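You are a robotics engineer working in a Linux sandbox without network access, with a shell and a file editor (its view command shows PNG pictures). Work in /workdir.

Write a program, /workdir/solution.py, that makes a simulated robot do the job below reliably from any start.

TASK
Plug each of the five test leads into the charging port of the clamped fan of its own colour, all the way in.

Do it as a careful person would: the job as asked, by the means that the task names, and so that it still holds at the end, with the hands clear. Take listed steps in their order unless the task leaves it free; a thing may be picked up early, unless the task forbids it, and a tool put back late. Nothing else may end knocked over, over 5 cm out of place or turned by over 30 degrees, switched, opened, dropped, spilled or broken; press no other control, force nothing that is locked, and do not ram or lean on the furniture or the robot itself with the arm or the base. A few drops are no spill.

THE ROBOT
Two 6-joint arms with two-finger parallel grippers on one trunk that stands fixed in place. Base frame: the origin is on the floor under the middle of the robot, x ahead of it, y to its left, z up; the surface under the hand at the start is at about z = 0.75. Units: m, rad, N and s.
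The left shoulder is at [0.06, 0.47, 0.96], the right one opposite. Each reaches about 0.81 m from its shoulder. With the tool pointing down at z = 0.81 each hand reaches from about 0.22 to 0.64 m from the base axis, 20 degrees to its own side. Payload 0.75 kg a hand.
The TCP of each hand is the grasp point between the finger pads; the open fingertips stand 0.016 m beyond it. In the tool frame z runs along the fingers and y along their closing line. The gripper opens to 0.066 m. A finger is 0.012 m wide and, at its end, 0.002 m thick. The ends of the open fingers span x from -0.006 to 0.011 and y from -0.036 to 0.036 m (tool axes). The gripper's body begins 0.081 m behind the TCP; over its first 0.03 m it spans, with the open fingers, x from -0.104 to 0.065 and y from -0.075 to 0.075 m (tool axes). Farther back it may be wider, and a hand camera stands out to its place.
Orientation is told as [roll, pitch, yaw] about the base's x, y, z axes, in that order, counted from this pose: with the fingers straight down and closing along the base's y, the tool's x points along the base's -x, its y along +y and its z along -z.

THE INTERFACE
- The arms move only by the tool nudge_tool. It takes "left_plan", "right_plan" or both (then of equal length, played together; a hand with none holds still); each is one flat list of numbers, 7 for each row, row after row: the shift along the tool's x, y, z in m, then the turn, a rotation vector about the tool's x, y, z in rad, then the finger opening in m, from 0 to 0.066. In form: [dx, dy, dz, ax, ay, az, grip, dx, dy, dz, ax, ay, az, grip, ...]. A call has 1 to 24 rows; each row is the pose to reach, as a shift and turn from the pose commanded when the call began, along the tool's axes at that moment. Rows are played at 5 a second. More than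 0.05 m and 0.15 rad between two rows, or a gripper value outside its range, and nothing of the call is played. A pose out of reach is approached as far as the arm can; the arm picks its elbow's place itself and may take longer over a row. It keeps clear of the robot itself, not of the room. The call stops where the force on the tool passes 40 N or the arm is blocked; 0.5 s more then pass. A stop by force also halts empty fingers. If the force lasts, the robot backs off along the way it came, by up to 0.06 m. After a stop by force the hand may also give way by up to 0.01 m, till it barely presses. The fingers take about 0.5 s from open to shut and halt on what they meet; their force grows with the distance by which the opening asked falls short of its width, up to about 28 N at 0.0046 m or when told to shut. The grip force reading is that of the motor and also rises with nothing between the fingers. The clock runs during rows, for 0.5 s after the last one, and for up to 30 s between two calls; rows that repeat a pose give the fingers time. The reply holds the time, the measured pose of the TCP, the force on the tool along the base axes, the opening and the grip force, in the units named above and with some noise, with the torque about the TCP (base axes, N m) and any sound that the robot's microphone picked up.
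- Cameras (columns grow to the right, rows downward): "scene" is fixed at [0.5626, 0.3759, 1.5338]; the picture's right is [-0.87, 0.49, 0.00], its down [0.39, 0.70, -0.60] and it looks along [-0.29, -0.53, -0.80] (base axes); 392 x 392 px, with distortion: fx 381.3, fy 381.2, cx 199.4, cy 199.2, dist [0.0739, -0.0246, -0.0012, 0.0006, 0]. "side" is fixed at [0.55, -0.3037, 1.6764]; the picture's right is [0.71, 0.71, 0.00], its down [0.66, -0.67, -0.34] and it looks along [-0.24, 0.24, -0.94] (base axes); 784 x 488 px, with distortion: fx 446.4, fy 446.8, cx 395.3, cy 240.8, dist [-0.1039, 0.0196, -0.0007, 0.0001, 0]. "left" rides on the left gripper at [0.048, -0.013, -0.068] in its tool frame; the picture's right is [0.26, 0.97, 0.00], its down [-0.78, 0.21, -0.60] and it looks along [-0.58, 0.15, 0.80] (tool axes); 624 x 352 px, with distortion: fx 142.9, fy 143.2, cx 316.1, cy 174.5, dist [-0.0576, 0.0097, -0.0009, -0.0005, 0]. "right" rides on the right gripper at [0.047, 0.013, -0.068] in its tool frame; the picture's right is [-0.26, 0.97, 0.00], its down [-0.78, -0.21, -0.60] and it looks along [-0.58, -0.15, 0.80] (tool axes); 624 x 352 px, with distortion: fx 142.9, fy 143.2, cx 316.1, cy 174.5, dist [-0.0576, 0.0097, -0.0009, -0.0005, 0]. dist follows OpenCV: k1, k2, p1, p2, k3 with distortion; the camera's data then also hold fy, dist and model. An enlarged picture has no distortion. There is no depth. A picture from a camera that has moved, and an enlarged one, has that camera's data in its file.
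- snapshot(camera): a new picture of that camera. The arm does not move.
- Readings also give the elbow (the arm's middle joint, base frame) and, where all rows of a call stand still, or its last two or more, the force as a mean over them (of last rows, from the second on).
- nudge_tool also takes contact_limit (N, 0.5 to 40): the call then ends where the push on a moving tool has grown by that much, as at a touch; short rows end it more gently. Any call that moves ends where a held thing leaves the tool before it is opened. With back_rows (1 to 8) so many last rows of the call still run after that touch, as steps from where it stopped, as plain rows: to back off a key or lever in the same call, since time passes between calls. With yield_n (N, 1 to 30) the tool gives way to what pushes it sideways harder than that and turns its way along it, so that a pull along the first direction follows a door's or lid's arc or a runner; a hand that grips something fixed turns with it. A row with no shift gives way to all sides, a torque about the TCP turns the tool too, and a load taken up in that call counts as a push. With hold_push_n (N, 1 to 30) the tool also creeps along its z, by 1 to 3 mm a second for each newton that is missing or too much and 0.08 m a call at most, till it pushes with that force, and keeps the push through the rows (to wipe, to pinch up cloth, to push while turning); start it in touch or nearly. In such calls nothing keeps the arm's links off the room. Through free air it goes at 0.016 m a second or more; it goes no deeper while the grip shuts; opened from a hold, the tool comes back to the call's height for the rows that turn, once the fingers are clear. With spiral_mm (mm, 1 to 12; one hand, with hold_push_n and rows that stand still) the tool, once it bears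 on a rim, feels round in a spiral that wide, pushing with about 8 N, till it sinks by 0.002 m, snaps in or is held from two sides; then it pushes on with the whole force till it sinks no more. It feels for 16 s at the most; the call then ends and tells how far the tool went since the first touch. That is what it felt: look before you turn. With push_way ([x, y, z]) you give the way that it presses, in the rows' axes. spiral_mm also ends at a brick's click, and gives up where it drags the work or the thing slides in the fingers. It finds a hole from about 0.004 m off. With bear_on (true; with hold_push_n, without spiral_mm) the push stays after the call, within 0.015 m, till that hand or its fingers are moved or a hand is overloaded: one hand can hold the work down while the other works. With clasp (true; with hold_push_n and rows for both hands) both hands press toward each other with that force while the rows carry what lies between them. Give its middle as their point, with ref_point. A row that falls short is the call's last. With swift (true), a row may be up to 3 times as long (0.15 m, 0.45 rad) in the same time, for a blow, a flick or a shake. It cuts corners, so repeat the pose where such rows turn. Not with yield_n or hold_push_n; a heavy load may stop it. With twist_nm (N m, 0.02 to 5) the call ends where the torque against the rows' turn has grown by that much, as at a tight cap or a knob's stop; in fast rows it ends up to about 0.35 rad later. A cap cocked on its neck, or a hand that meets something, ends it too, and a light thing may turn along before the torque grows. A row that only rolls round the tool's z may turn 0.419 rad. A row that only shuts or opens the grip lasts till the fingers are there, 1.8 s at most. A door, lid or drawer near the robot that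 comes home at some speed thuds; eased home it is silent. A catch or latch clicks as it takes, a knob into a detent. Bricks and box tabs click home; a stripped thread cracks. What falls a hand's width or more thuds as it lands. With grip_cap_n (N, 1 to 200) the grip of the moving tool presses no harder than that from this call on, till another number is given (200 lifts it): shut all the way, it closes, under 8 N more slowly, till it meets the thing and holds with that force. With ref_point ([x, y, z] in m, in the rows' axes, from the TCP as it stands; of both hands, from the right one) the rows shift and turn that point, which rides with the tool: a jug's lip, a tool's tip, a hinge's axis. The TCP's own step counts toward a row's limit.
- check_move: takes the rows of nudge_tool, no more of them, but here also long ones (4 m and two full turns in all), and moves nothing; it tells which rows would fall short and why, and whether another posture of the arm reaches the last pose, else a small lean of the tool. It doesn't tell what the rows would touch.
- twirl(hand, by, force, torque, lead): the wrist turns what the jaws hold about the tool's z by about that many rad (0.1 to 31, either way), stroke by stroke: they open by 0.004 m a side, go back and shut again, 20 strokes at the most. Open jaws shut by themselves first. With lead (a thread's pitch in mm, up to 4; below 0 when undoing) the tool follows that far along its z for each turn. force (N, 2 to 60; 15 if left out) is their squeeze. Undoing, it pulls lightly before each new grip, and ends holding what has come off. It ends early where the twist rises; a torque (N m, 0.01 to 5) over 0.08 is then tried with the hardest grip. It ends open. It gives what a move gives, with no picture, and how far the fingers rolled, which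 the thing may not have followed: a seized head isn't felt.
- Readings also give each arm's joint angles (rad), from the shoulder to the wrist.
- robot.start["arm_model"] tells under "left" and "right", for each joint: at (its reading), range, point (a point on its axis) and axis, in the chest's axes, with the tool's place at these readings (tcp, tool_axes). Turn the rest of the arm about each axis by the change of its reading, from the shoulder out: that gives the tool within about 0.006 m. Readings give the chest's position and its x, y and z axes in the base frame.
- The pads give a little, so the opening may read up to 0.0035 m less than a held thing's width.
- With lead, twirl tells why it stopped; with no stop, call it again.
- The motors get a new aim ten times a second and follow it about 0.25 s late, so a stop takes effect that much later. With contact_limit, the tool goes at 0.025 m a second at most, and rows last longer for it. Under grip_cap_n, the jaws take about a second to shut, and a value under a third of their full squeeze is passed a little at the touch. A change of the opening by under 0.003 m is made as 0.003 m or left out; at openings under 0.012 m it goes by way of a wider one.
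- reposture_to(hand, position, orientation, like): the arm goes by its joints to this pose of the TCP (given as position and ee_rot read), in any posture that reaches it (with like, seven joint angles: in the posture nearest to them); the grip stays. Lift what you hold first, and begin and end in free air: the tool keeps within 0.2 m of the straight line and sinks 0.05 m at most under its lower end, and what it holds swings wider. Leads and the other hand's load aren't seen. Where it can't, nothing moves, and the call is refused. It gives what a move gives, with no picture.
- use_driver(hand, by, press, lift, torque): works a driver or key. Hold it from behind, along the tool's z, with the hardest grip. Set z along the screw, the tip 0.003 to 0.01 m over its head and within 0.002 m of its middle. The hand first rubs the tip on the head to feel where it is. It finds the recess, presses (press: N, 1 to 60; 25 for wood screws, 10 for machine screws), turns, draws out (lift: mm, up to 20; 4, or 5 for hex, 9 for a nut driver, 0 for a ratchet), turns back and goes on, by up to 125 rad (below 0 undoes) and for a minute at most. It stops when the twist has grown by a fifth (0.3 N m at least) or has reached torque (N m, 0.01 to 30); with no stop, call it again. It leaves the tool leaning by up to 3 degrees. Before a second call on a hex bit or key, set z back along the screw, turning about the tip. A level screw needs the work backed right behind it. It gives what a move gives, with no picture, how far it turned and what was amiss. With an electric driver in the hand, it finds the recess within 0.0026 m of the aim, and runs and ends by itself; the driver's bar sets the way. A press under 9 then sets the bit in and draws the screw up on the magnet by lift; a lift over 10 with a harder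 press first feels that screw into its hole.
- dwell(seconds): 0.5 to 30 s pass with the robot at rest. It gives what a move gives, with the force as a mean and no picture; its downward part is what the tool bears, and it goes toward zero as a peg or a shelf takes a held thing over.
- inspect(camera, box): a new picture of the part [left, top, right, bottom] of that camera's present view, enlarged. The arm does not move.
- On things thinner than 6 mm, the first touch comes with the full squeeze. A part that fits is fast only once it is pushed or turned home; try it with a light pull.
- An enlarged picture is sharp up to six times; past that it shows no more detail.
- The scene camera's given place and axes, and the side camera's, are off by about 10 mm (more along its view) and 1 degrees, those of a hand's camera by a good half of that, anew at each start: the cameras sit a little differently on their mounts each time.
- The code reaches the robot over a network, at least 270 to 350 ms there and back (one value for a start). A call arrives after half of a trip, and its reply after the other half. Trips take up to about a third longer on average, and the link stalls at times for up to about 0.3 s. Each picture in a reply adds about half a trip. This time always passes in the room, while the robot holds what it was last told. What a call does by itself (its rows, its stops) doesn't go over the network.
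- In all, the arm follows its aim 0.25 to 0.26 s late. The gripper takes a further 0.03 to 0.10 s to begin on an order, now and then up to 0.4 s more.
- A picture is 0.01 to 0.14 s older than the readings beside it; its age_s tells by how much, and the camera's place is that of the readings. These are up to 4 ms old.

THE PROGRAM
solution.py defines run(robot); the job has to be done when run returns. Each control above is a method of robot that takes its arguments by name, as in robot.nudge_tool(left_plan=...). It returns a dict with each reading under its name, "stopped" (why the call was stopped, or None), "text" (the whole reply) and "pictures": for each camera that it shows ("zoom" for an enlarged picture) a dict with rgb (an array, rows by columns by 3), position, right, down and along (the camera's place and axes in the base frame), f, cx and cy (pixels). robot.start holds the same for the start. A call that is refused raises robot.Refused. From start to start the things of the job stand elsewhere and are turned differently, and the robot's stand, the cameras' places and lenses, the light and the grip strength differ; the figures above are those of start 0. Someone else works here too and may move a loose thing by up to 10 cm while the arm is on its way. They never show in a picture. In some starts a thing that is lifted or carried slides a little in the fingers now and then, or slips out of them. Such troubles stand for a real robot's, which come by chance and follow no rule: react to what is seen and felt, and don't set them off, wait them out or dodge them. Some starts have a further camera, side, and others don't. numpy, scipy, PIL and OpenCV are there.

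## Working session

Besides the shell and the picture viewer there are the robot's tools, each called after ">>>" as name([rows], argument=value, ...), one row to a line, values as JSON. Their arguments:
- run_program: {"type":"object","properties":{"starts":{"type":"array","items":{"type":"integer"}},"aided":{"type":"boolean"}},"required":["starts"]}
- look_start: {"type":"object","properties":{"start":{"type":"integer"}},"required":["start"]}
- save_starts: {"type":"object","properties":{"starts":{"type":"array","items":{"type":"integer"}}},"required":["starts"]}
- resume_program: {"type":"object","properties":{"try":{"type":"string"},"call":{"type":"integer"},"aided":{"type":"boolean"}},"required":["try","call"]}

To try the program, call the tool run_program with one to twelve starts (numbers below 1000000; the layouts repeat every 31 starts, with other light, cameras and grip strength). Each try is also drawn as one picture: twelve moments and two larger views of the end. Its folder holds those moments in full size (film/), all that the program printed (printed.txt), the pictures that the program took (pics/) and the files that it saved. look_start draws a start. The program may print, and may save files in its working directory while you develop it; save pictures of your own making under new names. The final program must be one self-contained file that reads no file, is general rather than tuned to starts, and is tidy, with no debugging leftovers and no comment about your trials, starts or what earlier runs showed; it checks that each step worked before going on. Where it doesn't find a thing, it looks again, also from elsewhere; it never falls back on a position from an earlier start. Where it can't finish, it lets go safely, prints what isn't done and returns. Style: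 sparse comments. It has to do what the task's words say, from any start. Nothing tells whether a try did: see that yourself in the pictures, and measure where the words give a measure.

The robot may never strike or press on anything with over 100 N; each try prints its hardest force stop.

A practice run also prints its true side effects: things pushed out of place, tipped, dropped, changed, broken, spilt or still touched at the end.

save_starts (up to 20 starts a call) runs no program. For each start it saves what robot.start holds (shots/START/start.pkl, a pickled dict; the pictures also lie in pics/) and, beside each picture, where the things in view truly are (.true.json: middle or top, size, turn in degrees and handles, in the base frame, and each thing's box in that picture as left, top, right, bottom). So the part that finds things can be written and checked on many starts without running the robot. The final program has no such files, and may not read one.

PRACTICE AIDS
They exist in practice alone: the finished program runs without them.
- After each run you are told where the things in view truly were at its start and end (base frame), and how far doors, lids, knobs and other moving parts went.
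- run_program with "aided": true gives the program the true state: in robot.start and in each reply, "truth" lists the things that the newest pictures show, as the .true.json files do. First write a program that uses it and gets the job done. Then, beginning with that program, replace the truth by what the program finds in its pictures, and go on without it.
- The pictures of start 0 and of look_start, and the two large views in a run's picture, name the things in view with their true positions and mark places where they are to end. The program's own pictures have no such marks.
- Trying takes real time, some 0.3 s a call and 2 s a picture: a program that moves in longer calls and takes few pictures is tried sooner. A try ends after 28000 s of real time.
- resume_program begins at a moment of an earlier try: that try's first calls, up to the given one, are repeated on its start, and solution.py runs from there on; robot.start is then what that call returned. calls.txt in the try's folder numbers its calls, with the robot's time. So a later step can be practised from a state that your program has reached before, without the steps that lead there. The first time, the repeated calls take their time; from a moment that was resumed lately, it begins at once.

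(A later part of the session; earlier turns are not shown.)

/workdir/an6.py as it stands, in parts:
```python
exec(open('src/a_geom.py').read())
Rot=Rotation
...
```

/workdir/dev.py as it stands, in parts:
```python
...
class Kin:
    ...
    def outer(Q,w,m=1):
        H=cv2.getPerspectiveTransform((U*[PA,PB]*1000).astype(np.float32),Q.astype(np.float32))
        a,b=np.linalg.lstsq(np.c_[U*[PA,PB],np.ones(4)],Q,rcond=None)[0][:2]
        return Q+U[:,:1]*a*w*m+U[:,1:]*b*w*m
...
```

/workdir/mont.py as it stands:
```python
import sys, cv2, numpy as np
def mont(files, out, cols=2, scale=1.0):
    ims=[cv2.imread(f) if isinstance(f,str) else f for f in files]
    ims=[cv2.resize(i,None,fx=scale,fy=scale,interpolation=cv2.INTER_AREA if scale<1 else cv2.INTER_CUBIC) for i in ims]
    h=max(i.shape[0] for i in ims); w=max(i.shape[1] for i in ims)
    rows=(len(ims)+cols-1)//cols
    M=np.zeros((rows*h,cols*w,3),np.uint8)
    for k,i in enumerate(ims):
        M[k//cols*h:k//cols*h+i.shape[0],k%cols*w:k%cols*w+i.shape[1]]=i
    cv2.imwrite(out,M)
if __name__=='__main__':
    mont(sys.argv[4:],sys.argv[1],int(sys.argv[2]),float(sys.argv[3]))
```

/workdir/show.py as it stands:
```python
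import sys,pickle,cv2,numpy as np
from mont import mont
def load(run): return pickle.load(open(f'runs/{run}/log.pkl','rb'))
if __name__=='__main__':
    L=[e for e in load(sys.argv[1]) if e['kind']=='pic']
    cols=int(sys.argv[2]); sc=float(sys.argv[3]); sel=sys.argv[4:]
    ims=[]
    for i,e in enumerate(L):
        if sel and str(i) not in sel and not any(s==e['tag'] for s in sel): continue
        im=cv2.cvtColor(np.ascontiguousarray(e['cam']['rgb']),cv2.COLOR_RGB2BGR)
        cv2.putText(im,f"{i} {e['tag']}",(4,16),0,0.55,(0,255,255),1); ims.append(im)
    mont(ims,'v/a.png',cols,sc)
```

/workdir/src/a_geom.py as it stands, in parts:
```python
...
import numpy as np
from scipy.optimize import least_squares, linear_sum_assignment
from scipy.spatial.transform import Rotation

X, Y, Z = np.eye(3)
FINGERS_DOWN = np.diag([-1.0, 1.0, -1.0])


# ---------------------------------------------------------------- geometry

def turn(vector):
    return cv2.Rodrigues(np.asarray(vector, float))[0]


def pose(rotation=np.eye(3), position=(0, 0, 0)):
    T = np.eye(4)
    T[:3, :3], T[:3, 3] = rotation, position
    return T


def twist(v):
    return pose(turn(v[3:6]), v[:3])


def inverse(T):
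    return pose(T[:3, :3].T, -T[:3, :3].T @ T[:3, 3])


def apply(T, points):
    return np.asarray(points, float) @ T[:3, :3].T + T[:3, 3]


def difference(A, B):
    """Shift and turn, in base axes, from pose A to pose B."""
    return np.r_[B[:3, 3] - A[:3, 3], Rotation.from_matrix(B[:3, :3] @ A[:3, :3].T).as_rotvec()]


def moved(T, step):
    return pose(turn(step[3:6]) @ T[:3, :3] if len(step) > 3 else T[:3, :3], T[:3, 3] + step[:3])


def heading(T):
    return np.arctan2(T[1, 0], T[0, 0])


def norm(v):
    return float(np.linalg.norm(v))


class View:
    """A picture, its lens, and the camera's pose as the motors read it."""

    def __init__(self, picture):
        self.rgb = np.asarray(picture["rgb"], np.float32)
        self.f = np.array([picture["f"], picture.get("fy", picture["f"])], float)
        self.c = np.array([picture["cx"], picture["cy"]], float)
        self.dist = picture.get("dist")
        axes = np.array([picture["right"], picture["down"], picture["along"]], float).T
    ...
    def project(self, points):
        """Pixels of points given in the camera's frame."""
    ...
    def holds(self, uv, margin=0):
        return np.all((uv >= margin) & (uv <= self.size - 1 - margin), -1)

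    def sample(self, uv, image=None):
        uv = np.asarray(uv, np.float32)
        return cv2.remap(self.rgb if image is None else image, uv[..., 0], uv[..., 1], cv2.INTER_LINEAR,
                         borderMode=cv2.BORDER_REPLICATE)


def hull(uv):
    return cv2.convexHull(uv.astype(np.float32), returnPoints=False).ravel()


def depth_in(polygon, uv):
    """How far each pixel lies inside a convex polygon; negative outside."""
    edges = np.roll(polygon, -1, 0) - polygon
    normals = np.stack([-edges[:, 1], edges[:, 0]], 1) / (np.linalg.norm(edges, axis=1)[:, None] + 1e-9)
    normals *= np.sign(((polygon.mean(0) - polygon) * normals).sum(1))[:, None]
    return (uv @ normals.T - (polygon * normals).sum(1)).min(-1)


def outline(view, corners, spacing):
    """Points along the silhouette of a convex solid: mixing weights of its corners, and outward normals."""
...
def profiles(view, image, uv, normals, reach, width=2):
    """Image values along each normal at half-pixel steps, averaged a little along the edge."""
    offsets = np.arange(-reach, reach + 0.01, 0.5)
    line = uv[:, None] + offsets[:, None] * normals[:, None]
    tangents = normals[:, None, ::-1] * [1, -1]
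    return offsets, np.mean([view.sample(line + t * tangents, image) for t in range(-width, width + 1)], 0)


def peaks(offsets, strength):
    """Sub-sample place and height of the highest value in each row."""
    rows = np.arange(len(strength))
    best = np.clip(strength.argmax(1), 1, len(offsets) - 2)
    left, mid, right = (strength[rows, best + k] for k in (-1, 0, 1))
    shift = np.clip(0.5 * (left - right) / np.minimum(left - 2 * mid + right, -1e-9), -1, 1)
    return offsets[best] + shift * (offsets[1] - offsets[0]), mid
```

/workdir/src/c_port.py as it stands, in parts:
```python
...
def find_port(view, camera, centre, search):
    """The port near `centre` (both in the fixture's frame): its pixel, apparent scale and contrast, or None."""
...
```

```bash
cd /workdir; python3 - <<'E'
import pickle
d=pickle.load(open('shots/0/start.pkl','rb')); print(list(d.keys())); print({k:(v if k!='rgb' else v.shape) for k,v in d['pictures']['left'].items()})
from show import load
L=load('005_start0')
for e in L:
    if e['kind']=='move' and (e['r']['stopped'] or e['kw']): print(e['kw'],e['r']['stopped'],[l for l in e['r']['text'].split('\n') if not l.startswith(('left','chest'))], list(e['r'].keys()))
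m,M,NOM=pickle.load(open('v/mounts.pkl','rb')); print(m,NOM)
import numpy as np
from scipy.spatial.transform import Rotation
for s in NOM: print(s,Rotation.from_matrix(NOM[s][:3,:3]).as_rotvec().round(4))
E
ls runs/014_start0 | head; stat -c '%y %n' runs/014_start*/printed.txt runs/013_start{0,5,11}/printed.txt
```

```text
['stopped', 'text', 'clock', 'left_position', 'left_ee_rot', 'left_wrist_force', 'left_wrist_torque', 'left_width', 'left_gripper_force', 'left_joint angles', 'left_elbow', 'right_position', 'right_ee_rot', 'right_wrist_force', 'right_wrist_torque', 'right_width', 'right_gripper_force', 'right_joint angles', 'right_elbow', 'chest position', 'chest axes', 'pictures', 'arm_model']
{'position': array([0.2417, 0.0056, 1.1382]), 'right': array([-0.2488,  0.9683,  0.023 ]), 'down': array([0.7843, 0.1875, 0.5913]), 'along': array([ 0.5682,  0.1651, -0.806 ]), 'f': 142.9, 'cx': 316.1, 'cy': 174.5, 'fy': 143.2, 'dist': array([-0.0576,  0.0097, -0.0009, -0.0005,  0.    ]), 'model': 'radial', 'age_s': 0.046, 'rgb': (352, 624, 3)}
{'contact_limit': 6} stopped in row 7 (right hand): the force on the tool changed by as much as was asked; the commanded pose now lies on the row's line, as far along as the tool got ['clock: 10.0', 'right_position: [0.3416, -0.1341, 0.77]', 'right_ee_rot: [-0.009, -0.345, -0.066]', 'right_wrist_force: [-1.3, -2.8, 2.4]', 'right_wrist_torque: [0.13, -0.04, -0.03]', 'right_width: 0.0299', 'right_gripper_force: 0.0', 'right_joint angles: [1.011, 0.55, 0.0, 1.88, -0.543, 0.625, 1.508]', 'right_elbow: [0.17, -0.294, 1.185]', "right joints allow a turn about the tool's z of: [1.571, -4.538]", "stopped in row 7 (right hand): the force on the tool changed by as much as was asked; the commanded pose now lies on the row's line, as far along as the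 tool got"] ['stopped', 'text', 'clock', 'left_position', 'left_ee_rot', 'left_wrist_force', 'left_wrist_torque', 'left_width', 'left_gripper_force', 'left_joint angles', 'left_elbow', 'right_position', 'right_ee_rot', 'right_wrist_force', 'right_wrist_torque', 'right_width', 'right_gripper_force', 'right_joint angles', 'right_elbow', "right joints allow a turn about the tool's z of", 'chest position', 'chest axes', 'stopped in row 7 (right hand)', 'truth']
[ 6.00011315e-03 -4.01394753e-03  1.59999880e-02  1.63510547e-03
  1.93665550e-01  3.53789292e-01  3.50735545e-01 -5.91937475e-05
  9.58695153e-02] {'left': array([[ 2.56076662e-01, -7.75782476e-01, -5.76702950e-01,
         4.75256276e-02],
       [ 9.66656393e-01,  2.05264246e-01,  1.53107830e-01,
        -1.25946744e-02],
       [-4.01875132e-04, -5.96680936e-01,  8.02478473e-01,
        -6.70279370e-02],
       [ 0.00000000e+00,  0.00000000e+00,  0.00000000e+00,
         1.00000000e+00]]), 'right': array([[-2.56287461e-01, -7.75802521e-01, -5.76582333e-01,
         4.75679838e-02],
       [ 9.66600609e-01, -2.05687223e-01, -1.52892215e-01,
         1.27287197e-02],
       [ 1.85469059e-05, -5.96509191e-01,  8.02606245e-01,
        -6.89593211e-02],
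       [ 0.00000000e+00,  0.00000000e+00,  0.00000000e+00,
         1.00000000e+00]])}
left [-0.544  -0.4182  1.2643]
right [-0.448  -0.5823  1.7596]
calls.txt
film
film.png
log.pkl
pics
printed.txt
solution.py
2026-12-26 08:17:39.776360345 +0000 runs/014_start0/printed.txt
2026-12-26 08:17:40.992427569 +0000 runs/014_start3/printed.txt
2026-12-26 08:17:39.422227527 +0000 runs/014_start6/printed.txt
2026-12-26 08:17:39.137995681 +0000 runs/014_start7/printed.txt
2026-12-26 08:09:39.962419039 +0000 runs/013_start0/printed.txt
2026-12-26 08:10:16.245028314 +0000 runs/013_start5/printed.txt
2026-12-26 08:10:19.176833696 +0000 runs/013_start11/printed.txt
```

```bash
cd /workdir; mkdir -p dev; python3 - <<'E'
s=open('src/a_geom.py').read()
s=s.replace('''from scipy.optimize import least_squares, linear_sum_assignment
''','''from scipy.optimize import linear_sum_assignment
''')
s=s.replace('''FINGERS_DOWN = np.diag([-1.0, 1.0, -1.0])
''','''FINGERS_DOWN = np.diag([-1.0, 1.0, -1.0])
JOINTS = [0, 1, 3, 4, 5, 6]
OPEN = 0.066
FINGERTIP = 0.016
TABLE = 0.75

# Sizes of the equipment.
PORT_HALF, PORT_RIM = np.array([0.0048, 0.00185]), 0.00073
PORT_HEIGHT, PORT_PITCH = 0.0665, 0.08
''')
s=s.replace('''class View:''','''def attitude(pitch, yaw=0.0):
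    return turn(yaw * Z) @ turn(pitch * Y) @ FINGERS_DOWN


def fit(residuals, x, mean, sigma, rounds=5, soft=2.0):
    """Robust Gauss-Newton fit with a Gaussian prior. Returns the estimate and its covariance."""
    x, sigma = np.array(x, float), np.asarray(sigma, float)
    for _ in range(rounds):
        r = residuals(x)
        J = np.array([residuals(x + 1e-3 * step) - r for step in np.diag(sigma)]).T * 1e3
        weights = 1 / (1 + (r / soft) ** 2)
        information = J.T @ (weights[:, None] * J) + np.eye(len(x))
        x -= sigma * np.linalg.solve(information, J.T @ (weights * r) + (x - mean) / sigma)
    return x, np.linalg.inv(information) * np.outer(sigma, sigma)


class View:''')
open('src/a_geom.py','w').write(s)
E
cat > src/b_arm.py <<'E'


# ---------------------------------------------------------------- arms

class Chain:
    """Kinematics of one arm."""

    def __init__(self, start, side):
        model = start["arm_model"][side]
        chest = np.array(start["chest position"], float)
        self.rest = np.array(model["at"])[JOINTS]
        self.points = np.array(model["point"])[JOINTS] + chest
        self.axes = np.array([axis / norm(axis) for axis in np.array(model["axis"])[JOINTS]])
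        self.home = pose(Rotation.from_matrix(np.transpose(model["tool_axes"])).as_matrix(), model["tcp"] + chest)

    def links(self, joints):
        frames = [np.eye(4)]
        for axis, point, angle in zip(self.axes, self.points, joints - self.rest):
            R = turn(axis * angle)
            frames.append(frames[-1] @ pose(R, point - R @ point))
        return frames

    def tool(self, joints):
        return self.links(joints)[-1] @ self.home

    def jacobian(self, joints, point=(0, 0, 0)):
        """Motion of a point of the tool, and the tool's turn, for each joint."""
        frames = self.links(joints)
        axes = np.array([T[:3, :3] @ axis for T, axis in zip(frames, self.axes)])
        pivots = np.array([apply(T, p) for T, p in zip(frames, self.points)])
        return np.vstack([np.cross(axes, apply(frames[-1] @ self.home, point) - pivots).T, axes.T])

    def solve(self, target, joints):
        joints = np.array(joints, float)
        for _ in range(40):
            error = difference(self.tool(joints), target)
            if np.abs(error).max() < 1e-6:
                break
            J = self.jacobian(joints)
            step = np.linalg.solve(J.T @ J + 1e-7 * np.eye(6), J.T @ error)
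            joints += step * min(1, 0.3 / np.abs(step).max())
        return joints


class Arm:
    """An arm and its camera. `read` and `aim` are as the motors have them; all other poses are calibrated."""

    def __init__(self, robot, side):
        self.robot, self.side = robot, side
        self.sign = 1 if side == "left" else -1
        self.chain = Chain(robot.start, side)
        self.offsets = np.zeros(6)
        self.take(robot.start)
        self.aim, self.grip = self.read, OPEN
        self.lens = View(robot.start["pictures"][side])
        self.mount = inverse(self.read) @ self.lens.read
        self.mounts_read = [self.mount]

    def take(self, reply):
        side = self.side
        self.reply = reply
        self.read = pose(Rotation.from_euler("xyz", reply[side + "_ee_rot"]).as_matrix() @ FINGERS_DOWN,
                         reply[side + "_position"])
        self.joints = self.chain.solve(self.read, np.array(reply[side + "_joint angles"])[JOINTS])
        self.width = reply[side + "_width"]
        self.force = np.array(reply.get(side + "_mean force", reply[side + "_wrist_force"]), float)

    @property
    def tool(self):
        return self.chain.tool(self.joints + self.offsets)

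    def camera(self, view=None):
        return self.chain.tool((self.joints if view is None else view.joints) + self.offsets) @ self.mount

    def joints_for(self, target):
        return self.chain.solve(target, self.joints + self.offsets) - self.offsets

    def rows(self, aims):
        steps = [difference(np.eye(4), inverse(self.aim) @ T) for T in aims]
        return {self.side + "_plan": [float(x) for step in steps for x in (*step, self.grip)]}

    def play(self, aims, **options):
        """Commands the poses in turn. False if the arm was stopped or fell short."""
        for first in range(0, len(aims), 24):
            part = aims[first:first + 24]
            self.take(self.robot.nudge_tool(**self.rows(part), **options))
            if self.reply["stopped"] or "out of reach" in self.reply["text"]:
                self.aim = self.read
                return False
            self.aim = part[-1]
        return True

    def path(self, aims, pace):
        poses, last = [], self.aim
        for aim in aims:
            step = difference(last, aim)
            count = int(max(norm(step[:3]) / pace, norm(step[3:]) / min(0.12, 8 * pace))) + 1
            poses += [moved(last, step * k / count) for k in range(1, count + 1)]
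            last = aim
        return poses

    def go(self, *targets, pace=0.035, rest=0, **options):
        poses = self.path([self.chain.tool(self.joints_for(T)) for T in targets], pace)
        return self.play(poses + poses[-1:] * rest, **options)

    def shift(self, step, pace=0.01, rest=0, **options):
        poses = self.path([moved(self.aim, np.asarray(step, float))], pace)
        return self.play(poses + poses[-1:] * rest, **options)

    def correct(self, target, tolerance, tries=3):
        """Takes up the sag and lag of the joints."""
        for _ in range(tries):
            error = difference(self.read, self.chain.tool(self.joints_for(target)))
            if max(norm(error[:3]), 0.1 * norm(error[3:])) < tolerance or not self.shift(error, rest=1):
                break

    def set_grip(self, opening):
        self.grip = opening
        self.play([self.aim] * 2)

    def look(self, at=None, zoom=6.0):
        """A picture; enlarged around the point `at` if one is given."""
        if at is None:
            reply = self.robot.snapshot(camera=self.side)
        else:
            half = self.lens.size / zoom / 2
            middle = np.clip(self.lens.project(apply(inverse(self.camera()), at)), half, self.lens.size - half)
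            corner = np.round(middle - half)
            box = np.r_[corner, np.minimum(corner + np.round(2 * half), self.lens.size)]
            reply = self.robot.inspect(camera=self.side, box=[int(edge) for edge in box])
        view = View(next(iter(reply["pictures"].values())))
        self.mounts_read.append(inverse(self.read) @ view.read)
        mount = np.median(self.mounts_read, 0)
        mount[:3, :3] = Rotation.from_matrix(mount[:3, :3]).as_matrix()
        view.joints = self.chain.solve(view.read @ inverse(mount), self.joints)
        view.width = self.width
        return view


# ---------------------------------------------------------------- fingers

def finger(width, sign):
    """Corners of the last 3 cm of a finger, in the tool's frame."""
    corners = np.array([[0.005, 0, 0], [-0.005, 0, 0], [0.005, 0.0016, 0], [-0.005, 0.0016, 0],
                        [0.0108, 0.0029, -0.03], [-0.0155, 0.0029, -0.03],
                        [0.0108, 0.0151, -0.03], [-0.0155, 0.0151, -0.03]])
    return (corners + [0, width / 2, FINGERTIP]) * [1, sign, 1]


def finger_edges(view, mount, spacing):
    """Points of the fingertips' silhouettes in the tool's frame, and their normals in the picture."""
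    points, normals = [], []
    for sign in (-1, 1):
        corners = finger(view.width, sign)
        weights, outward = outline(view, apply(inverse(mount), corners), spacing)
        near_tip = (weights @ corners)[:, 2] > FINGERTIP - 0.022
        points.append((weights @ corners)[near_tip])
        normals.append(outward[near_tip])
    return np.vstack(points), np.vstack(normals)


def fit_mount(views, nominal):
    """The camera's true place on the hand, from the fingers' outlines, and the share of them that fits."""
    images = [np.sqrt(view.rgb[..., 1]) for view in views]
    across, along = np.arange(-0.01, 0.0101, 0.001), np.arange(-0.021, 0.0211, 0.003)
    shifts = np.array(list(itertools.product(across, across, along)))
    scores = np.zeros(len(shifts))
    for view, image in zip(views, images):
        points, normals = finger_edges(view, nominal, 10)
        uv = view.project(apply(inverse(nominal), points) - shifts[:, None])
        blurred = cv2.GaussianBlur(image, (0, 0), 2.5)
        step = view.sample(uv + 5 * normals, blurred) - view.sample(uv - 5 * normals, blurred)
        scores += (np.maximum(np.clip(step, 0, 1.5), np.clip(-step, 0, 1.0)) * view.holds(uv, 5)).sum(1)
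    x = np.r_[shifts[scores.argmax()], 0, 0, 0]
    for reach in (10, 5, 3):
        edges = []
        for view, image in zip(views, images):
            points, normals = finger_edges(view, nominal @ twist(x), 4)
            uv = view.project(apply(inverse(nominal @ twist(x)), points))
            offsets, values = profiles(view, cv2.GaussianBlur(image, (0, 0), 0.8), uv, normals, reach)
            slope = np.gradient(values, axis=1)
            found = uv + peaks(offsets, np.maximum(slope, -0.6 * slope))[0][:, None] * normals
            seen = view.holds(uv, reach)
            edges.append((view, points[seen], normals[seen], found[seen]))

        def residuals(x):
            T = inverse(nominal @ twist(x))
            return np.concatenate([((v.project(apply(T, p)) - uv) * n).sum(1) for v, p, n, uv in edges])

        x, _ = fit(residuals, x, 0, [0.004, 0.004, 0.008, 0.007, 0.007, 0.007], soft=reach / 4)
    return nominal @ twist(x), np.mean(np.abs(residuals(x)) < 1)
E
cat > dev/common.py <<'E'
import sys,glob,pickle,time
sys.path.insert(0,'/workdir')
for _f in sorted(glob.glob('/workdir/src/*.py')): exec(compile(open(_f).read(),_f,'exec'))
from show import load
from mont import mont
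np.set_printoptions(precision=4,suppress=True,linewidth=170)
def readpose(r,side): return pose(Rotation.from_euler('xyz',r[side+'_ee_rot']).as_matrix()@FINGERS_DOWN,r[side+'_position'])
def bgr(v,gamma=1.0): return cv2.cvtColor((255*(np.clip(v.rgb if hasattr(v,'rgb') else v,0,255)/255)**gamma).astype(np.uint8),cv2.COLOR_RGB2BGR)
def poly(im,uv,col=(0,0,255),closed=True): cv2.polylines(im,[np.round(np.asarray(uv)*16).astype(np.int32)],closed,col,1,16,4)
def dots(im,uv,col=(0,0,255),r=1):
    for p in np.reshape(uv,(-1,2)): cv2.circle(im,tuple(np.round(p*16).astype(int).tolist()),int(r*16),col,-1,16,4)
def label(im,t,y=18,s=0.6): cv2.putText(im,t,(4,y),0,s,(0,255,255),1,16)
E
cat > dev/t_mount.py <<'E'
exec(open('/workdir/dev/common.py').read())
m,M,NOM=pickle.load(open('v/mounts.pkl','rb'))
for s in range(12):
    d=pickle.load(open(f'shots/{s}/start.pkl','rb')); L=load(f'013_start{s}')
    for side in ('left','right'):
        nom=inverse(readpose(d,side))@View(d['pictures'][side]).read
        V=[]
        for e in L:
            if e['kind']=='pic' and e['side']==side and e['tag']=='fing':
                v=View(e['cam']); v.width=e['r'][side+'_width']; V.append(v)
        t=time.time(); T,q=fit_mount(V[::2],nom); t=time.time()-t
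        print(s,side,'%.2f'%q,(difference(M[s,side],T)*1000).round(1),(difference(nom,T)*1000).round(1),'%.1fs'%t)
E
python3 dev/t_mount.py
```

```text
0 left 0.99 [-0.8  0.  -0.2  0.7 -0.8  0.2] [  7.2   2.2  -6.2 -11.4   5.2   2.4] 0.2s
0 right 1.00 [-0.8  0.  -0.2 -0.2 -0.7 -0. ] [-7.3 -1.6  0.4 13.7  4.3  3.6] 0.1s
1 left 0.91 [-0.9 -0.  -0.2  0.2 -0.2  0.1] [ 3.2 -3.6 -0.8  8.4  0.6 -2.1] 0.1s
1 right 0.98 [-0.9 -0.1 -0.2 -1.3 -0.7 -0.9] [ 0.9  6.3 -2.4 -3.3  3.3  0.7] 0.1s
2 left 0.93 [-0.8 -0.2 -0.2 -0.6 -1.1 -1.2] [  0.6  -2.6  -2.    7.7   3.1 -10.1] 0.2s
2 right 1.00 [-0.8  0.1 -0.4 -0.  -0.1  0.1] [-2.2  1.6 -6.1  4.2  2.1 11.9] 0.1s
3 left 0.94 [-0.8 -0.1 -0.2 -0.5 -0.9 -0.9] [  2.7  -3.5 -13.7   8.5   0.    6.4] 0.2s
3 right 0.99 [-0.8  0.1 -0.2  0.1 -1.4  0.7] [-5.8  1.8  6.8  3.4 -0.6  3.5] 0.1s
4 left 0.94 [-0.9 -0.2 -0.3 -1.1 -0.2 -1.2] [ 2.  -5.1 -0.3  8.2  3.   1.2] 0.2s
4 right 0.92 [-0.8 -0.3 -0.3 -2.7 -1.1 -1.2] [-3.2  2.7 -5.4  8.   3.9 -7.4] 0.1s
5 left 0.99 [-0.9 -0.  -0.2 -0.  -0.2 -0. ] [ -4.    1.5  -4.2   6.6  -6.8 -10.9] 0.1s
5 right 0.96 [-0.9 -0.  -0.2 -0.5  0.  -0.1] [-2.7  6.5  4.  -2.7 -3.3 -4.9] 0.1s
6 left 0.96 [-0.8  0.  -0.2  1.  -1.8 -0. ] [ -6.2   3.7   7.2 -13.1   7.3  -2. ] 0.1s
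6 right 1.00 [-0.8  0.  -0.2 -0.  -1.2  0.3] [-2.6  1.4 10.8  3.  -0.4 -3. ] 0.1s
7 left 1.00 [-0.9 -0.1 -0.2 -0.2 -0.2 -0.9] [ -3.9  -5.2   6.5  11.2   2.6 -10.3] 0.1s
7 right 1.00 [ -5.5  -1.4  -6.4 -43.4  58.5  27.7] [-10.8  -4.5  -1.7   2.9   6.5   3.7] 0.1s
8 left 1.00 [-0.9 -0.1 -0.2 -0.1 -0.5 -0.5] [-4.9 -2.3 -7.2  3.4  1.1  0.3] 0.1s
8 right 1.00 [-0.9  0.  -0.2 -0.1  0.  -0.2] [-8.9 -4.6  1.6  3.4 -3.4 -5.4] 0.1s
9 left 0.99 [-1.  -0.1 -0.2 -0.5  0.9 -1.1] [ -8.4  -1.5  10.5  -2.4  -4.6 -10.4] 0.1s
9 right 0.98 [-0.8  0.1 -0.2  0.4 -0.9  0.9] [-11.    0.5  11.5   2.5   3.6   2.1] 0.1s
10 left 0.93 [-0.8 -0.  -0.1  0.1 -1.3 -0.4] [ 2.8 -0.1 -8.3 -2.8  6.7 -0.3] 0.1s
10 right 1.00 [-0.9 -0.1 -0.2 -1.5 -0.5 -0.6] [-5.6  5.4  2.9 -1.5 -2.   8.1] 0.1s
11 left 1.00 [-0.9 -0.1 -0.2 -0.2  0.1 -0.5] [-4.   1.8 -8.2  6.6 -8.   1.9] 0.1s
11 right 1.00 [-0.8 -0.  -0.1 -0.2 -1.5 -0.3] [-2.2 -6.   7.4 -6.   9.  -5.6] 0.1s
```

```bash
cd /workdir; python3 - <<'E'
s=open('src/b_arm.py').read()
s=s.replace("return (corners + [0, width / 2, FINGERTIP]) * [1, sign, 1]","return (corners + FINGERTIP + [0, width / 2, 0]) * [1, sign, 1]")
s=s.replace("[:, 2] > FINGERTIP - 0.022","[:, 2] > FINGERTIP[2] - 0.022")
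open('src/b_arm.py','w').write(s)
s=open('src/a_geom.py').read()
s=s.replace("FINGERTIP = 0.016","FINGERTIP = np.array([0.0025, 0, 0.016])")
open('src/a_geom.py','w').write(s)
E
cat > src/d_survey.py <<'E'


class Survey:
    """The row of ports as one arm sees it. Fitting it also calibrates that arm's joints and camera."""

    SIGMA = np.r_[0.02, 0.012, 0.012, 0.045, 0.035, 0.045, [0.0006] * 3, [0.002] * 3,
                  0.03, 0.03, 0.0007, 0.03, [0.0003] * 15]

    def __init__(self, arm, frame):
        self.arm, self.mount = arm, arm.mount
        self.prior = np.r_[np.zeros(12), frame[:2, 3], TABLE + PORT_HEIGHT, heading(frame), np.zeros(15)]
        self.x, self.covariance = self.prior, np.diag(self.SIGMA ** 2)
        self.sightings = []

    def port(self, index, x=None):
        """A port's pose: x points into it, z up."""
        x = self.x if x is None else x
        offset = (index - 2) * PORT_PITCH * Y + x[16 + 3 * index:19 + 3 * index]
        return pose(turn(x[15] * Z), x[12:15]) @ pose(position=offset)

    def camera(self, view, x):
        return self.arm.chain.tool(view.joints + x[:6]) @ self.mount @ twist(x[6:12])

    def doubt(self, view, index):
        """How far from its expected place, within the fan's face, the port may appear in this view."""
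        def seen(x):
            return apply(inverse(self.camera(view, x)), self.port(index, x)[:3, 3])

        camera = inverse(self.port(index)) @ self.camera(view, self.x)

        def on_face(x):
            ray = camera[:3, :3] @ seen(x)
            return (camera[:3, 3] - ray * camera[0, 3] / ray[0])[1:]

        J = np.array([on_face(self.x + step) for step in 1e-6 * np.eye(len(self.x))]).T * 1e6
        return np.sqrt(np.linalg.eigvalsh(J @ self.covariance @ J.T).max())

    def hidden(self, view, index):
        camera = self.camera(view, self.x)
        rim = apply(self.port(index), [[0, y, z] for y in (-0.0065, 0, 0.0065) for z in (-0.003, 0.003)])
        uv = view.project(apply(inverse(camera), rim))
        for sign in (-1, 1):
            corners = view.project(apply(inverse(self.arm.mount), finger(view.width, sign, 0.055)))
            if depth_in(corners[hull(corners)], uv).max() > 0:
                return True
        return not view.holds(uv).all()

    def sight(self, view, index, noise=1.0):
        """Looks for a port in a view and takes it into the fit if it agrees with the rest."""
        if self.hidden(view, index):
            return False
        search = min(0.035, 0.0015 + 3 * self.doubt(view, index))
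        found = find_port(view, inverse(self.port(index)) @ self.camera(view, self.x), np.zeros(3), search)
        if found is None:
            return False
        self.sightings.append((view, index, found[0], noise))
        self.refit()
        return True

    def residuals(self, x):
        cameras = {id(view): inverse(self.camera(view, x)) for view, *_ in self.sightings}
        ports = [self.port(index, x)[:3, 3] for index in range(5)]
        return np.concatenate([(view.project(apply(cameras[id(view)], ports[index])) - uv) / noise
                               for view, index, uv, noise in self.sightings])

    def refit(self):
        self.x, self.covariance = fit(self.residuals, self.x, self.prior, self.SIGMA, 1, soft=1000)
        self.x, self.covariance = fit(self.residuals, self.x, self.prior, self.SIGMA, 2, soft=3)
        self.arm.offsets, self.arm.mount = self.x[:6], self.mount @ twist(self.x[6:12])
E
python3 - <<'E'
s=open('/workdir/src/b_arm.py').read()
a=s.index('def finger(width'); b=s.index('def finger_edges')
s=s[:a]+'''def finger(width, sign, length=0.03):
    """Corners of the end of a finger, in the tool's frame."""
    tip = np.array([[0.005, 0, 0], [-0.005, 0, 0], [0.005, 0.0016, 0], [-0.005, 0.0016, 0]])
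    taper = np.array([[0.194, 0.096, -1], [-0.351, 0.096, -1], [0.194, 0.45, -1], [-0.351, 0.45, -1]])
    return (np.vstack([tip, tip + length * taper]) + FINGERTIP + [0, width / 2, 0]) * [1, sign, 1]


'''+s[b:]
open('/workdir/src/b_arm.py','w').write(s)
E
cat > dev/rec.py <<'E'


import pickle, time, sys, base64, zlib
np.set_printoptions(precision=4, suppress=True, linewidth=170)
LOG = []
class Rec:
    def __init__(s, robot):
        s._r = robot; s.start = robot.start; s.Refused = robot.Refused; s.n = 0; s.truth = robot.start.get('truth'); s.tag = ''
        LOG.append(dict(name='start', kw={}, r=robot.start, tag=''))
    def __getattr__(s, name):
        f = getattr(s._r, name)
        def call(**kw):
            r = f(**kw); s.n += 1
            if r.get('truth'): s.truth = r['truth']
            LOG.append(dict(name=name, kw=kw, r=r, tag=s.tag)); return r
        return call
def save(): pickle.dump(LOG, open('log.pkl', 'wb'))
def tru(T, name):
    for t in T or []:
        if t['name'] == name: return t
def mm(v): return np.round(np.asarray(v) * 1000, 1)
def extra(r): return [l for l in r['text'].split('\n') if not l.startswith(('left_', 'right_', 'chest', 'clock')) and 'joints allow' not in l]
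def dump(name, **objs):
    for o in objs.values():
        if isinstance(o, Arm): o._robot, o.robot = o.robot, None
    import copy
    def plain(o):
        if isinstance(o, (Arm, Chain, View, Survey)): return ('obj', type(o).__name__, {k: plain(v) for k, v in o.__dict__.items() if k not in ('robot', '_robot', 'arm', 'rgb', 'reply')})
        if isinstance(o, (list, tuple)): return type(o)(plain(v) for v in o)
        return o
    pickle.dump({k: plain(v) for k, v in objs.items()}, open(name, 'wb'))
    for o in objs.values():
        if isinstance(o, Arm): o.robot = o._robot
def undump(data):
    def build(o):
        if isinstance(o, tuple) and len(o) == 3 and isinstance(o[0], str) and o[0] == 'obj':
            n = globals()[o[1]].__new__(globals()[o[1]]); n.__dict__.update({k: build(v) for k, v in o[2].items()}); return n
        if isinstance(o, (list, tuple)): return type(o)(build(v) for v in o)
        return o
    return {k: build(v) for k, v in pickle.loads(data).items()}
def run(robot):
    R = Rec(robot)
    try: main(R)
    finally: save()
E
cat > dev/e1.py <<'E'
def main(R):
    T0 = R.start['truth']
    G = np.array(sorted([t['corners'][0] for t in T0 if 'lead' in t['name']], key=lambda p: p[1]))
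    P = G + [-0.051, -0.021, 0.058]
    L, A = Arm(R, 'left'), Arm(R, 'right')
    L.go(pose(attitude(0), (0.3, 0.36, 1.05)))
    A.go(pose(attitude(-0.1), (0.33, -0.42, 0.93)))
    V = []
    for w in (0.06, 0.025):
        A.set_grip(w); V.append(A.look(apply(A.tool, FINGERTIP - 0.01 * Z), 3.6))
    A.mount, q = fit_mount(V, A.mount); print('mount', q)
    A.grip = OPEN
    S = Survey(A, pose(position=P[2]))
    A.go(pose(attitude(-0.35), P[0] + [-0.09, 0, 0.08]))
    for k, d, pitch, js in ((0, (-0.05, 0, 0.03), -0.35, (0,)), (1, (-0.09, 0.02, -0.02), -0.35, (1, 2)), (2, (-0.04, -0.02, 0.06), -0.45, (2, 1, 0, 3)), (1, (-0.025, 0, 0.008), -0.35, (1,)), (0, (-0.09, 0.02, -0.02), -0.35, (0, 1)), (2, (-0.025, 0, 0.008), -0.35, (2,)), (1, (-0.025, 0, 0.008), -0.35, (1,))):
        A.go(pose(attitude(pitch), S.port(k)[:3, 3] + d), rest=1)
        for j in js:
            v = A.look(S.port(j)[:3, 3], 6 if S.sightings else 3)
            db = S.doubt(v, j); print(k, j, mm(db), S.sight(v, j), mm(S.x[:6]), mm(S.x[12:16]))
    print(S.residuals(S.x).round(1), mm(S.x[6:12]), mm(S.x[16:]), mm(np.sqrt(np.diag(S.covariance))[:16]))
    t = tru(T0, 'white plug'); print(t)
    c = apply(S.port(2), np.array(t['middle']) - P[2]); yaw = np.radians(t['turn_deg'] + 90)
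    yaw = (yaw + np.pi / 2) % np.pi - np.pi / 2
    R.tag = 'plug'; VP = []
    for d, pitch, dy in (((-0.03, 0, 0.03), -0.35, 0), ((0.0, 0, 0.025), -0.1, 0), ((-0.02, 0.015, 0.025), -0.35, -0.5), ((-0.02, -0.015, 0.025), -0.35, 0.5), ((-0.005, 0, 0.03), -0.35, 0)):
        A.go(pose(attitude(pitch, yaw + dy), c + d), rest=1); VP.append(A.look(c, 6))
    T = pose(attitude(-0.35, yaw), c) @ pose(position=-FINGERTIP); T[2, 3] -= 0.003
    A.grip = 0.028
    A.go(moved(T, 0.015 * Z)); A.correct(moved(T, 0.012 * Z), 0.0007); VP.append(A.look(c, 6))
    A.shift(-0.03 * Z, pace=0.002, contact_limit=6); print(mm(difference(T, A.tool)), A.force, extra(A.reply))
    VP.append(A.look(c, 6)); Tg = A.tool
    A.set_grip(0); print(A.width, mm(difference(T, A.tool))); R.tag = 'held'; VH = [A.look(c, 6)]
    A.shift(0.02 * Z, pace=0.005); VH.append(A.look(apply(A.tool, FINGERTIP - 0.005 * X), 6)); print(tru(R.truth, 'white plug'))
    A.go(pose(attitude(-0.35), S.port(1)[:3, 3] + [-0.06, 0, 0.03]), pace=0.02)
    A.go(pose(attitude(-0.35), S.port(1)[:3, 3] + [-0.035, 0, 0.014]), pace=0.01, rest=1)
    VH.append(A.look(apply(A.tool, FINGERTIP - 0.012 * X), 6)); print(tru(R.truth, 'white plug'), A.tool, S.port(1)[:3, 3], R.n)
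    dump('state.pkl', A=A, S=S, VP=VP, VH=VH, Tg=Tg, c=c, yaw=yaw)
E
cat > build.sh <<'E'
#!/bin/bash
# usage: build.sh [dev/exp.py]  -> solution.py
cd /workdir
if [ -z "$1" ]; then cat src/*.py > solution.py; else cat src/*.py dev/rec.py "$@" > solution.py; fi
python3 -m py_compile solution.py
E
chmod +x build.sh; ./build.sh dev/e1.py; python3 -c "
import pickle;from show import load
print([t for t in load('014_start0')[0]['r']['truth'] if 'white' in t['name']])"
```

```text
[{'name': 'white test lead', 'centre': [0.351, -0.095, 0.753], 'corners': [[0.453, -0.08, 0.758], [0.453, -0.08, 0.758], [0.294, -0.093, 0.752], [0.294, -0.123, 0.752]], 'top_z': 0.758}, {'name': 'white plug', 'centre': [0.348, -0.134, 0.754], 'size': [0.012, 0.008, 0.038], 'yaw': -94.0, 'tilt': 90, 'foot_top_z': [0.75, 0.758]}]
```

```bash
cd /workdir; sed -i "s/t\['middle'\]/t['centre']/; s/t\['turn_deg'\]/t['yaw']/" dev/e1.py; ./build.sh dev/e1.py
```

```text
(no output)
```

>>> run_program(starts=[0], aided=true)

```text
start 0: the program ran to its end; ended at 57 s after 50 calls; force stops 0; side effects: ct plug white is still touched; picture: runs/015_start0/film.png
truly, at the start (base frame, m): black test lead middle [0.352, 0.086, 0.753]; black plug middle [0.348, 0.068, 0.754], turned -86.0 degrees; pink test lead middle [0.351, -0.006, 0.753]; pink plug middle [0.348, -0.033, 0.754], turned -86.0 degrees; white test lead middle [0.351, -0.095, 0.753]; white plug middle [0.348, -0.134, 0.754], turned -94.0 degrees; blue test lead middle [0.355, -0.18, 0.753]; blue plug middle [0.36, -0.218, 0.754], turned -90.0 degrees; yellow test lead middle [0.359, -0.237, 0.753]; yellow plug middle [0.376, -0.251, 0.754], turned -93.0 degrees
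truly, at the end (base frame, m): black test lead middle [0.352, 0.086, 0.753]; black plug middle [0.348, 0.068, 0.754], turned -86.0 degrees; pink test lead middle [0.351, -0.006, 0.753]; pink plug middle [0.348, -0.033, 0.754], turned -86.0 degrees; white test lead middle [0.362, -0.125, 0.785]; white plug middle [0.365, -0.181, 0.818], turned -91.0 degrees; blue test lead middle [0.355, -0.18, 0.753]; blue plug middle [0.36, -0.218, 0.754], turned -90.0 degrees; yellow test lead middle [0.359, -0.237, 0.753]; yellow plug middle [0.376, -0.251, 0.754], turned -93.0 degrees
mount 1.0
0 0 32.4 True [-0.9  0.2  0.4 -0.1  2.1  0.6] [402.7 -94.5 816.5   0.1]
1 1 6.0 True [ -1.3   1.1   1.  -19.1   7.3 -12.2] [403.7 -96.  816.5   1.7]
1 2 5.1 False [ -1.3   1.1   1.  -19.1   7.3 -12.2] [403.7 -96.  816.5   1.7]
2 2 5.4 True [  0.4  -0.4   2.7  -4.2  30.6 -24.7] [397.1 -99.9 816.5  -3.2]
2 1 1.3 False [  0.4  -0.4   2.7  -4.2  30.6 -24.7] [397.1 -99.9 816.5  -3.2]
2 0 3.7 True [  1.1  -0.3   3.   -5.7  32.3 -22.4] [ 396.9 -100.3  816.5   -4.5]
2 3 1.8 True [ 3.4  1.1  3.8 -8.4 41.5 -8.8] [ 394.9 -102.6  816.4   -9.7]
1 1 1.0 True [  4.5   2.3   3.7 -13.8  41.9  -1.5] [ 395.5 -102.7  816.4  -11.8]
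0 0 0.4 True [  4.7   3.4   1.6 -14.8  43.7  -0.5] [ 395.8 -102.6  816.5  -12.3]
0 1 0.5 False [  4.7   3.4   1.6 -14.8  43.7  -0.5] [ 395.8 -102.6  816.5  -12.3]
2 2 0.4 True [  3.2   1.5   3.4 -11.1  40.9  -7.5] [ 395.6 -102.6  816.5   -9. ]
1 1 0.1 True [  2.9   1.9   2.4 -10.2  41.1  -9.1] [ 395.7 -102.3  816.5   -8.5]
[-0.4  0.3 -0.5  0.4  0.3 -0.6 -0.  -0.  -0.2  0.   0.7 -1.3  0.6 -0.2 -0.3  0.5 -0.4  0.9] [-0.  -0.  -0.1  0.1 -0.3 -0.3] [-0.1 -0.2  0.   0.1  0.  -0.1  0.1  0.  -0.  -0.1  0.1  0.   0.   0.   0. ] [16.1  2.7  3.5  3.4  3.7  5.3  0.6  0.6  0.6  1.9  1.9  1.9  6.   5.5  0.7 16.3]
{'name': 'white plug', 'centre': [0.348, -0.134, 0.754], 'size': [0.012, 0.008, 0.038], 'yaw': -94.0, 'tilt': 90, 'foot_top_z': [0.75, 0.758]}
[-0.5  1.8  1.1  4.6  6.4  3.2] [-0.8 -2.4  0.8] ["stopped in row 10 (right hand): the force on the tool changed by as much as was asked; the commanded pose now lies on the row's line, as far along as the tool got"]
0.0114 [ 0.2  1.5  1.1  4.3  3.  -1.8]
{'name': 'white plug', 'centre': [0.348, -0.134, 0.77], 'size': [0.012, 0.008, 0.038], 'yaw': -95.0, 'tilt': 92, 'foot_top_z': [0.765, 0.775]}
{'name': 'white plug', 'centre': [0.365, -0.181, 0.818], 'size': [0.012, 0.008, 0.038], 'yaw': -91.0, 'tilt': 92, 'foot_top_z': [0.813, 0.823]} [[-0.9403  0.0074  0.3403  0.3547]
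 [ 0.0066  1.     -0.0035 -0.1832]
 [-0.3403 -0.001  -0.9403  0.8301]
 [ 0.      0.      0.      1.    ]] [ 0.395  -0.1823  0.8164] 50
```

```bash
cd /workdir; cat >> dev/common.py <<'E'
_s=open('/workdir/dev/rec.py').read(); exec(_s[:_s.index('def run(robot)')])
def pics(run,tags=None):
    return [(i,e) for i,e in enumerate(load(run)) if e['name'] in ('inspect','snapshot') and (tags is None or e['tag'] in tags)]
def pview(e): return View(next(iter(e['r']['pictures'].values())))
def state(run,name='state.pkl'):
    st=undump(open(f'/workdir/runs/{run}/{name}','rb').read()); P=[pview(e) for i,e in pics(run)]
    def fill(o):
        if isinstance(o,View):
            for p in P:
                if np.allclose(p.read,o.read,atol=1e-7) and np.allclose(p.c,o.c) and np.allclose(p.f,o.f): o.rgb=p.rgb; P.remove(p); break
        elif isinstance(o,(list,tuple)):
            for x in o: fill(x)
    for v in st.values(): fill(v)
    if 'S' in st: st['S'].arm=st['A']
    return st
E
cat > show.py <<'E'
import sys,pickle,cv2,numpy as np
from mont import mont
def load(run): return pickle.load(open(f'/workdir/runs/{run}/log.pkl','rb'))
if __name__=='__main__':
    L=load(sys.argv[1]); cols=int(sys.argv[2]); sc=float(sys.argv[3]); sel=sys.argv[4:]
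    if 'kind' in L[0]: L=[(i,e['tag'],e['cam']) for i,e in enumerate([e for e in L if e['kind']=='pic'])]
    else: L=[(i,e['tag'],next(iter(e['r']['pictures'].values()))) for i,e in enumerate(L) if e['name'] in ('inspect','snapshot')]
    ims=[]
    for i,tag,c in L:
        if sel and str(i) not in sel and not any(s==tag or (s.endswith('*') and str(tag).startswith(s[:-1])) for s in sel): continue
        im=cv2.cvtColor(np.ascontiguousarray(c['rgb']),cv2.COLOR_RGB2BGR)
        cv2.putText(im,f"{i} {tag}",(4,int(16/min(sc,1))),0,0.5/min(sc,1),(0,255,255),1 if sc>.6 else 2); ims.append(im)
    mont(ims,'v/a.png',cols,sc)
E
python3 show.py 015_start0 3 0.75 plug held
```

```text
(no output)
```

View /workdir/v/a.png

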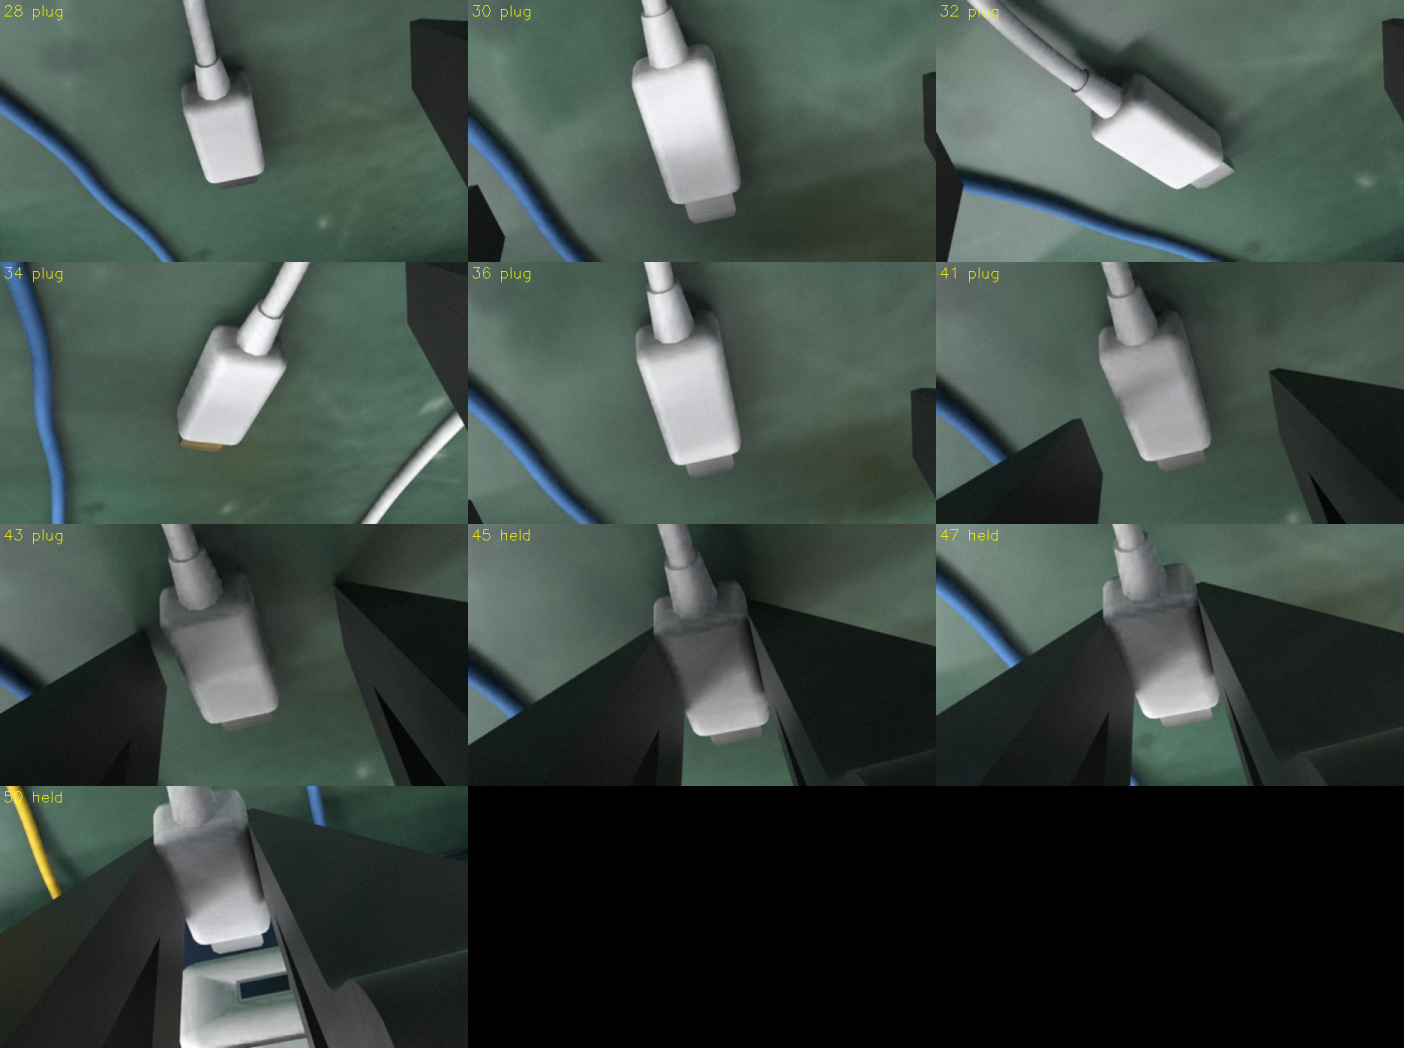

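```bash
cd /workdir; cat > dev/t_geo.py <<'E'
exec(open('/workdir/dev/common.py').read())
st=state('015_start0'); A=st['A']; VP=st['VP']
def box(x0,x1,w,h,r): return np.array(list(itertools.product((x0+r,x1-r),(-w/2+r,w/2-r),(-h/2+r,h/2-r))))
def parts(g):
    L,W,H,r,l,w,h,rt,rl,r0,r1=g; a=np.arange(16)*np.pi/8
    ring=lambda x,R: np.c_[np.full(16,x),R*np.cos(a),R*np.sin(a)]
    return [(box(-L,0,W,H,r),r),(box(-0.003,l,w,h,rt),rt),(np.r_[ring(-L,r0),ring(-L-rl,r1)],0)]
g0=np.array([22,12,8,1.5,6.5,8.3,2.5,0.2,9,3,2.2])/1000
P0=pose(turn(st['yaw']*Z),st['c'])@pose(position=(0.0125,0,0))
def measure(v,T,g,reach):
    Ps=parts(g); out=[]; img=cv2.GaussianBlur(np.sqrt(v.rgb),(0,0),0.8)
    polys=[]
    for c,r in Ps:
        C=apply(T,c); uv=v.project(C); polys.append((uv[hull(uv)],r*v.f[0]/C[:,2].mean()))
    for k,(c,r) in enumerate(Ps):
        C=apply(T,c); W,N=outline(v,C,3); p=W@C; uv=v.project(p)+N*(r*v.f[0]/p[:,2:])
        ok=v.holds(uv,5)
        for j in ((2,),(0,),())[k]: ok&=depth_in(polys[j][0],uv)+polys[j][1]<-4
        if k==2: ok&=np.abs(W@c)[:,1:].max(1)>0; ok&=np.abs((N*(lambda d:d/np.linalg.norm(d))(v.project(C[0])-v.project(C[16]))).sum(1))<0.5
        o,pr=profiles(v,img,uv[ok],N[ok],reach); d,h=peaks(o,np.linalg.norm(np.gradient(pr,axis=1),axis=2))
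        out.append((k,W[ok],N[ok],uv[ok]+d[:,None]*N[ok]))
    return out
def res(v,T,g,obs):
    Ps=parts(g); o=[]
    for k,W,N,uv in obs:
        p=apply(T,W@Ps[k][0]); o.append(((v.project(p)-uv)*N).sum(1)+Ps[k][1]*v.f[0]/p[:,2])
    return np.concatenate(o)
VP=VP[:6]; n=len(VP)
x=np.r_[g0,np.zeros(6+3*n)]
def Ts(x): return [inverse(A.camera(v)@pose(position=x[17+3*i:20+3*i]))@P0@twist(x[11:17]) for i,v in enumerate(VP)]
for reach in (25,15,8,4,3,2.5):
    O=[measure(v,T,x[:11],reach) for v,T in zip(VP,Ts(x))]
    f=lambda x: np.concatenate([res(v,T,x[:11],o) for v,T,o in zip(VP,Ts(x),O)])
    x,C=fit(f,x,np.r_[g0,np.zeros(6+3*n)],np.r_[[1e-5 if reach>10 else 1e-3]*11,[.003]*3,[.05]*3,[0.0001]*3*n],soft=max(1,reach/4))
    print(reach,mm(x[:17]),np.median(np.abs(f(x))).round(2))
print((x[:11]*1000).round(2),mm(x[17:]),P0@twist(x[11:17]))
ims=[]
for v,T,o in zip(VP,Ts(x),O):
    im=bgr(v); Ps=parts(x[:11]); c=v.project(apply(T,(-.012,0,0))).astype(int)
    im=cv2.resize(im,None,fx=2,fy=2,interpolation=cv2.INTER_CUBIC)
    for k,W,N,uv in o:
        p=apply(T,W@Ps[k][0]); dots(im,(v.project(p)+N*Ps[k][1]*v.f[0]/p[:,2:])*2+.5,(0,0,255),1)
    ims.append(cv2.getRectSubPix(im,(460,540),tuple(map(float,c*2))))
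mont(ims,'v/a.png',3,1)
E
python3 dev/t_geo.py
```

```text
25 [ 22.   12.    8.    1.5   6.4   8.3   2.5   0.3   9.    3.    2.2  -2.8  -1.8   0.5   0.7  41.  -17.5] 1.09
15 [ 22.   12.    8.    1.4   6.4   8.3   2.5   0.2   9.    3.    2.2  -3.8  -1.7   1.6  12.5  15.8 -15.4] 0.54
8 [ 23.5  12.3   8.4   2.1   5.8   8.1   1.9   0.1   6.4   3.    2.2  -3.   -1.7   1.2  -5.5   5.5 -16. ] 0.3
4 [ 23.6  12.3   8.4   2.    6.    8.    0.7  -0.9   6.7   3.    2.2  -3.   -1.7   1.2  -3.5   6.9 -15.3] 0.18
3 [ 23.6  12.3   8.4   2.    6.3   8.1   1.5   0.3   6.8   3.    2.2  -3.   -1.7   1.2  -4.5   6.7 -15.4] 0.19
2.5 [ 23.7  12.3   8.4   2.    6.1   8.    0.7  -0.7   6.9   3.    2.2  -3.   -1.7   1.2  -2.9   6.7 -15.4] 0.18
[23.65 12.29  8.42  2.03  6.08  8.03  0.72 -0.72  6.92  2.98  2.22] [ 0.4 -0.1  0.  -0.3  0.1  0.  -0.1 -0.3  0.  -0.   0.2 -0.   0.1  0.1 -0.  -0.2  0.1 -0.1] [[ 0.9964  0.0851  0.0069  0.3508]
 [-0.0851  0.9964  0.0024 -0.1373]
 [-0.0066 -0.0029  1.      0.7557]
 [ 0.      0.      0.      1.    ]]
```

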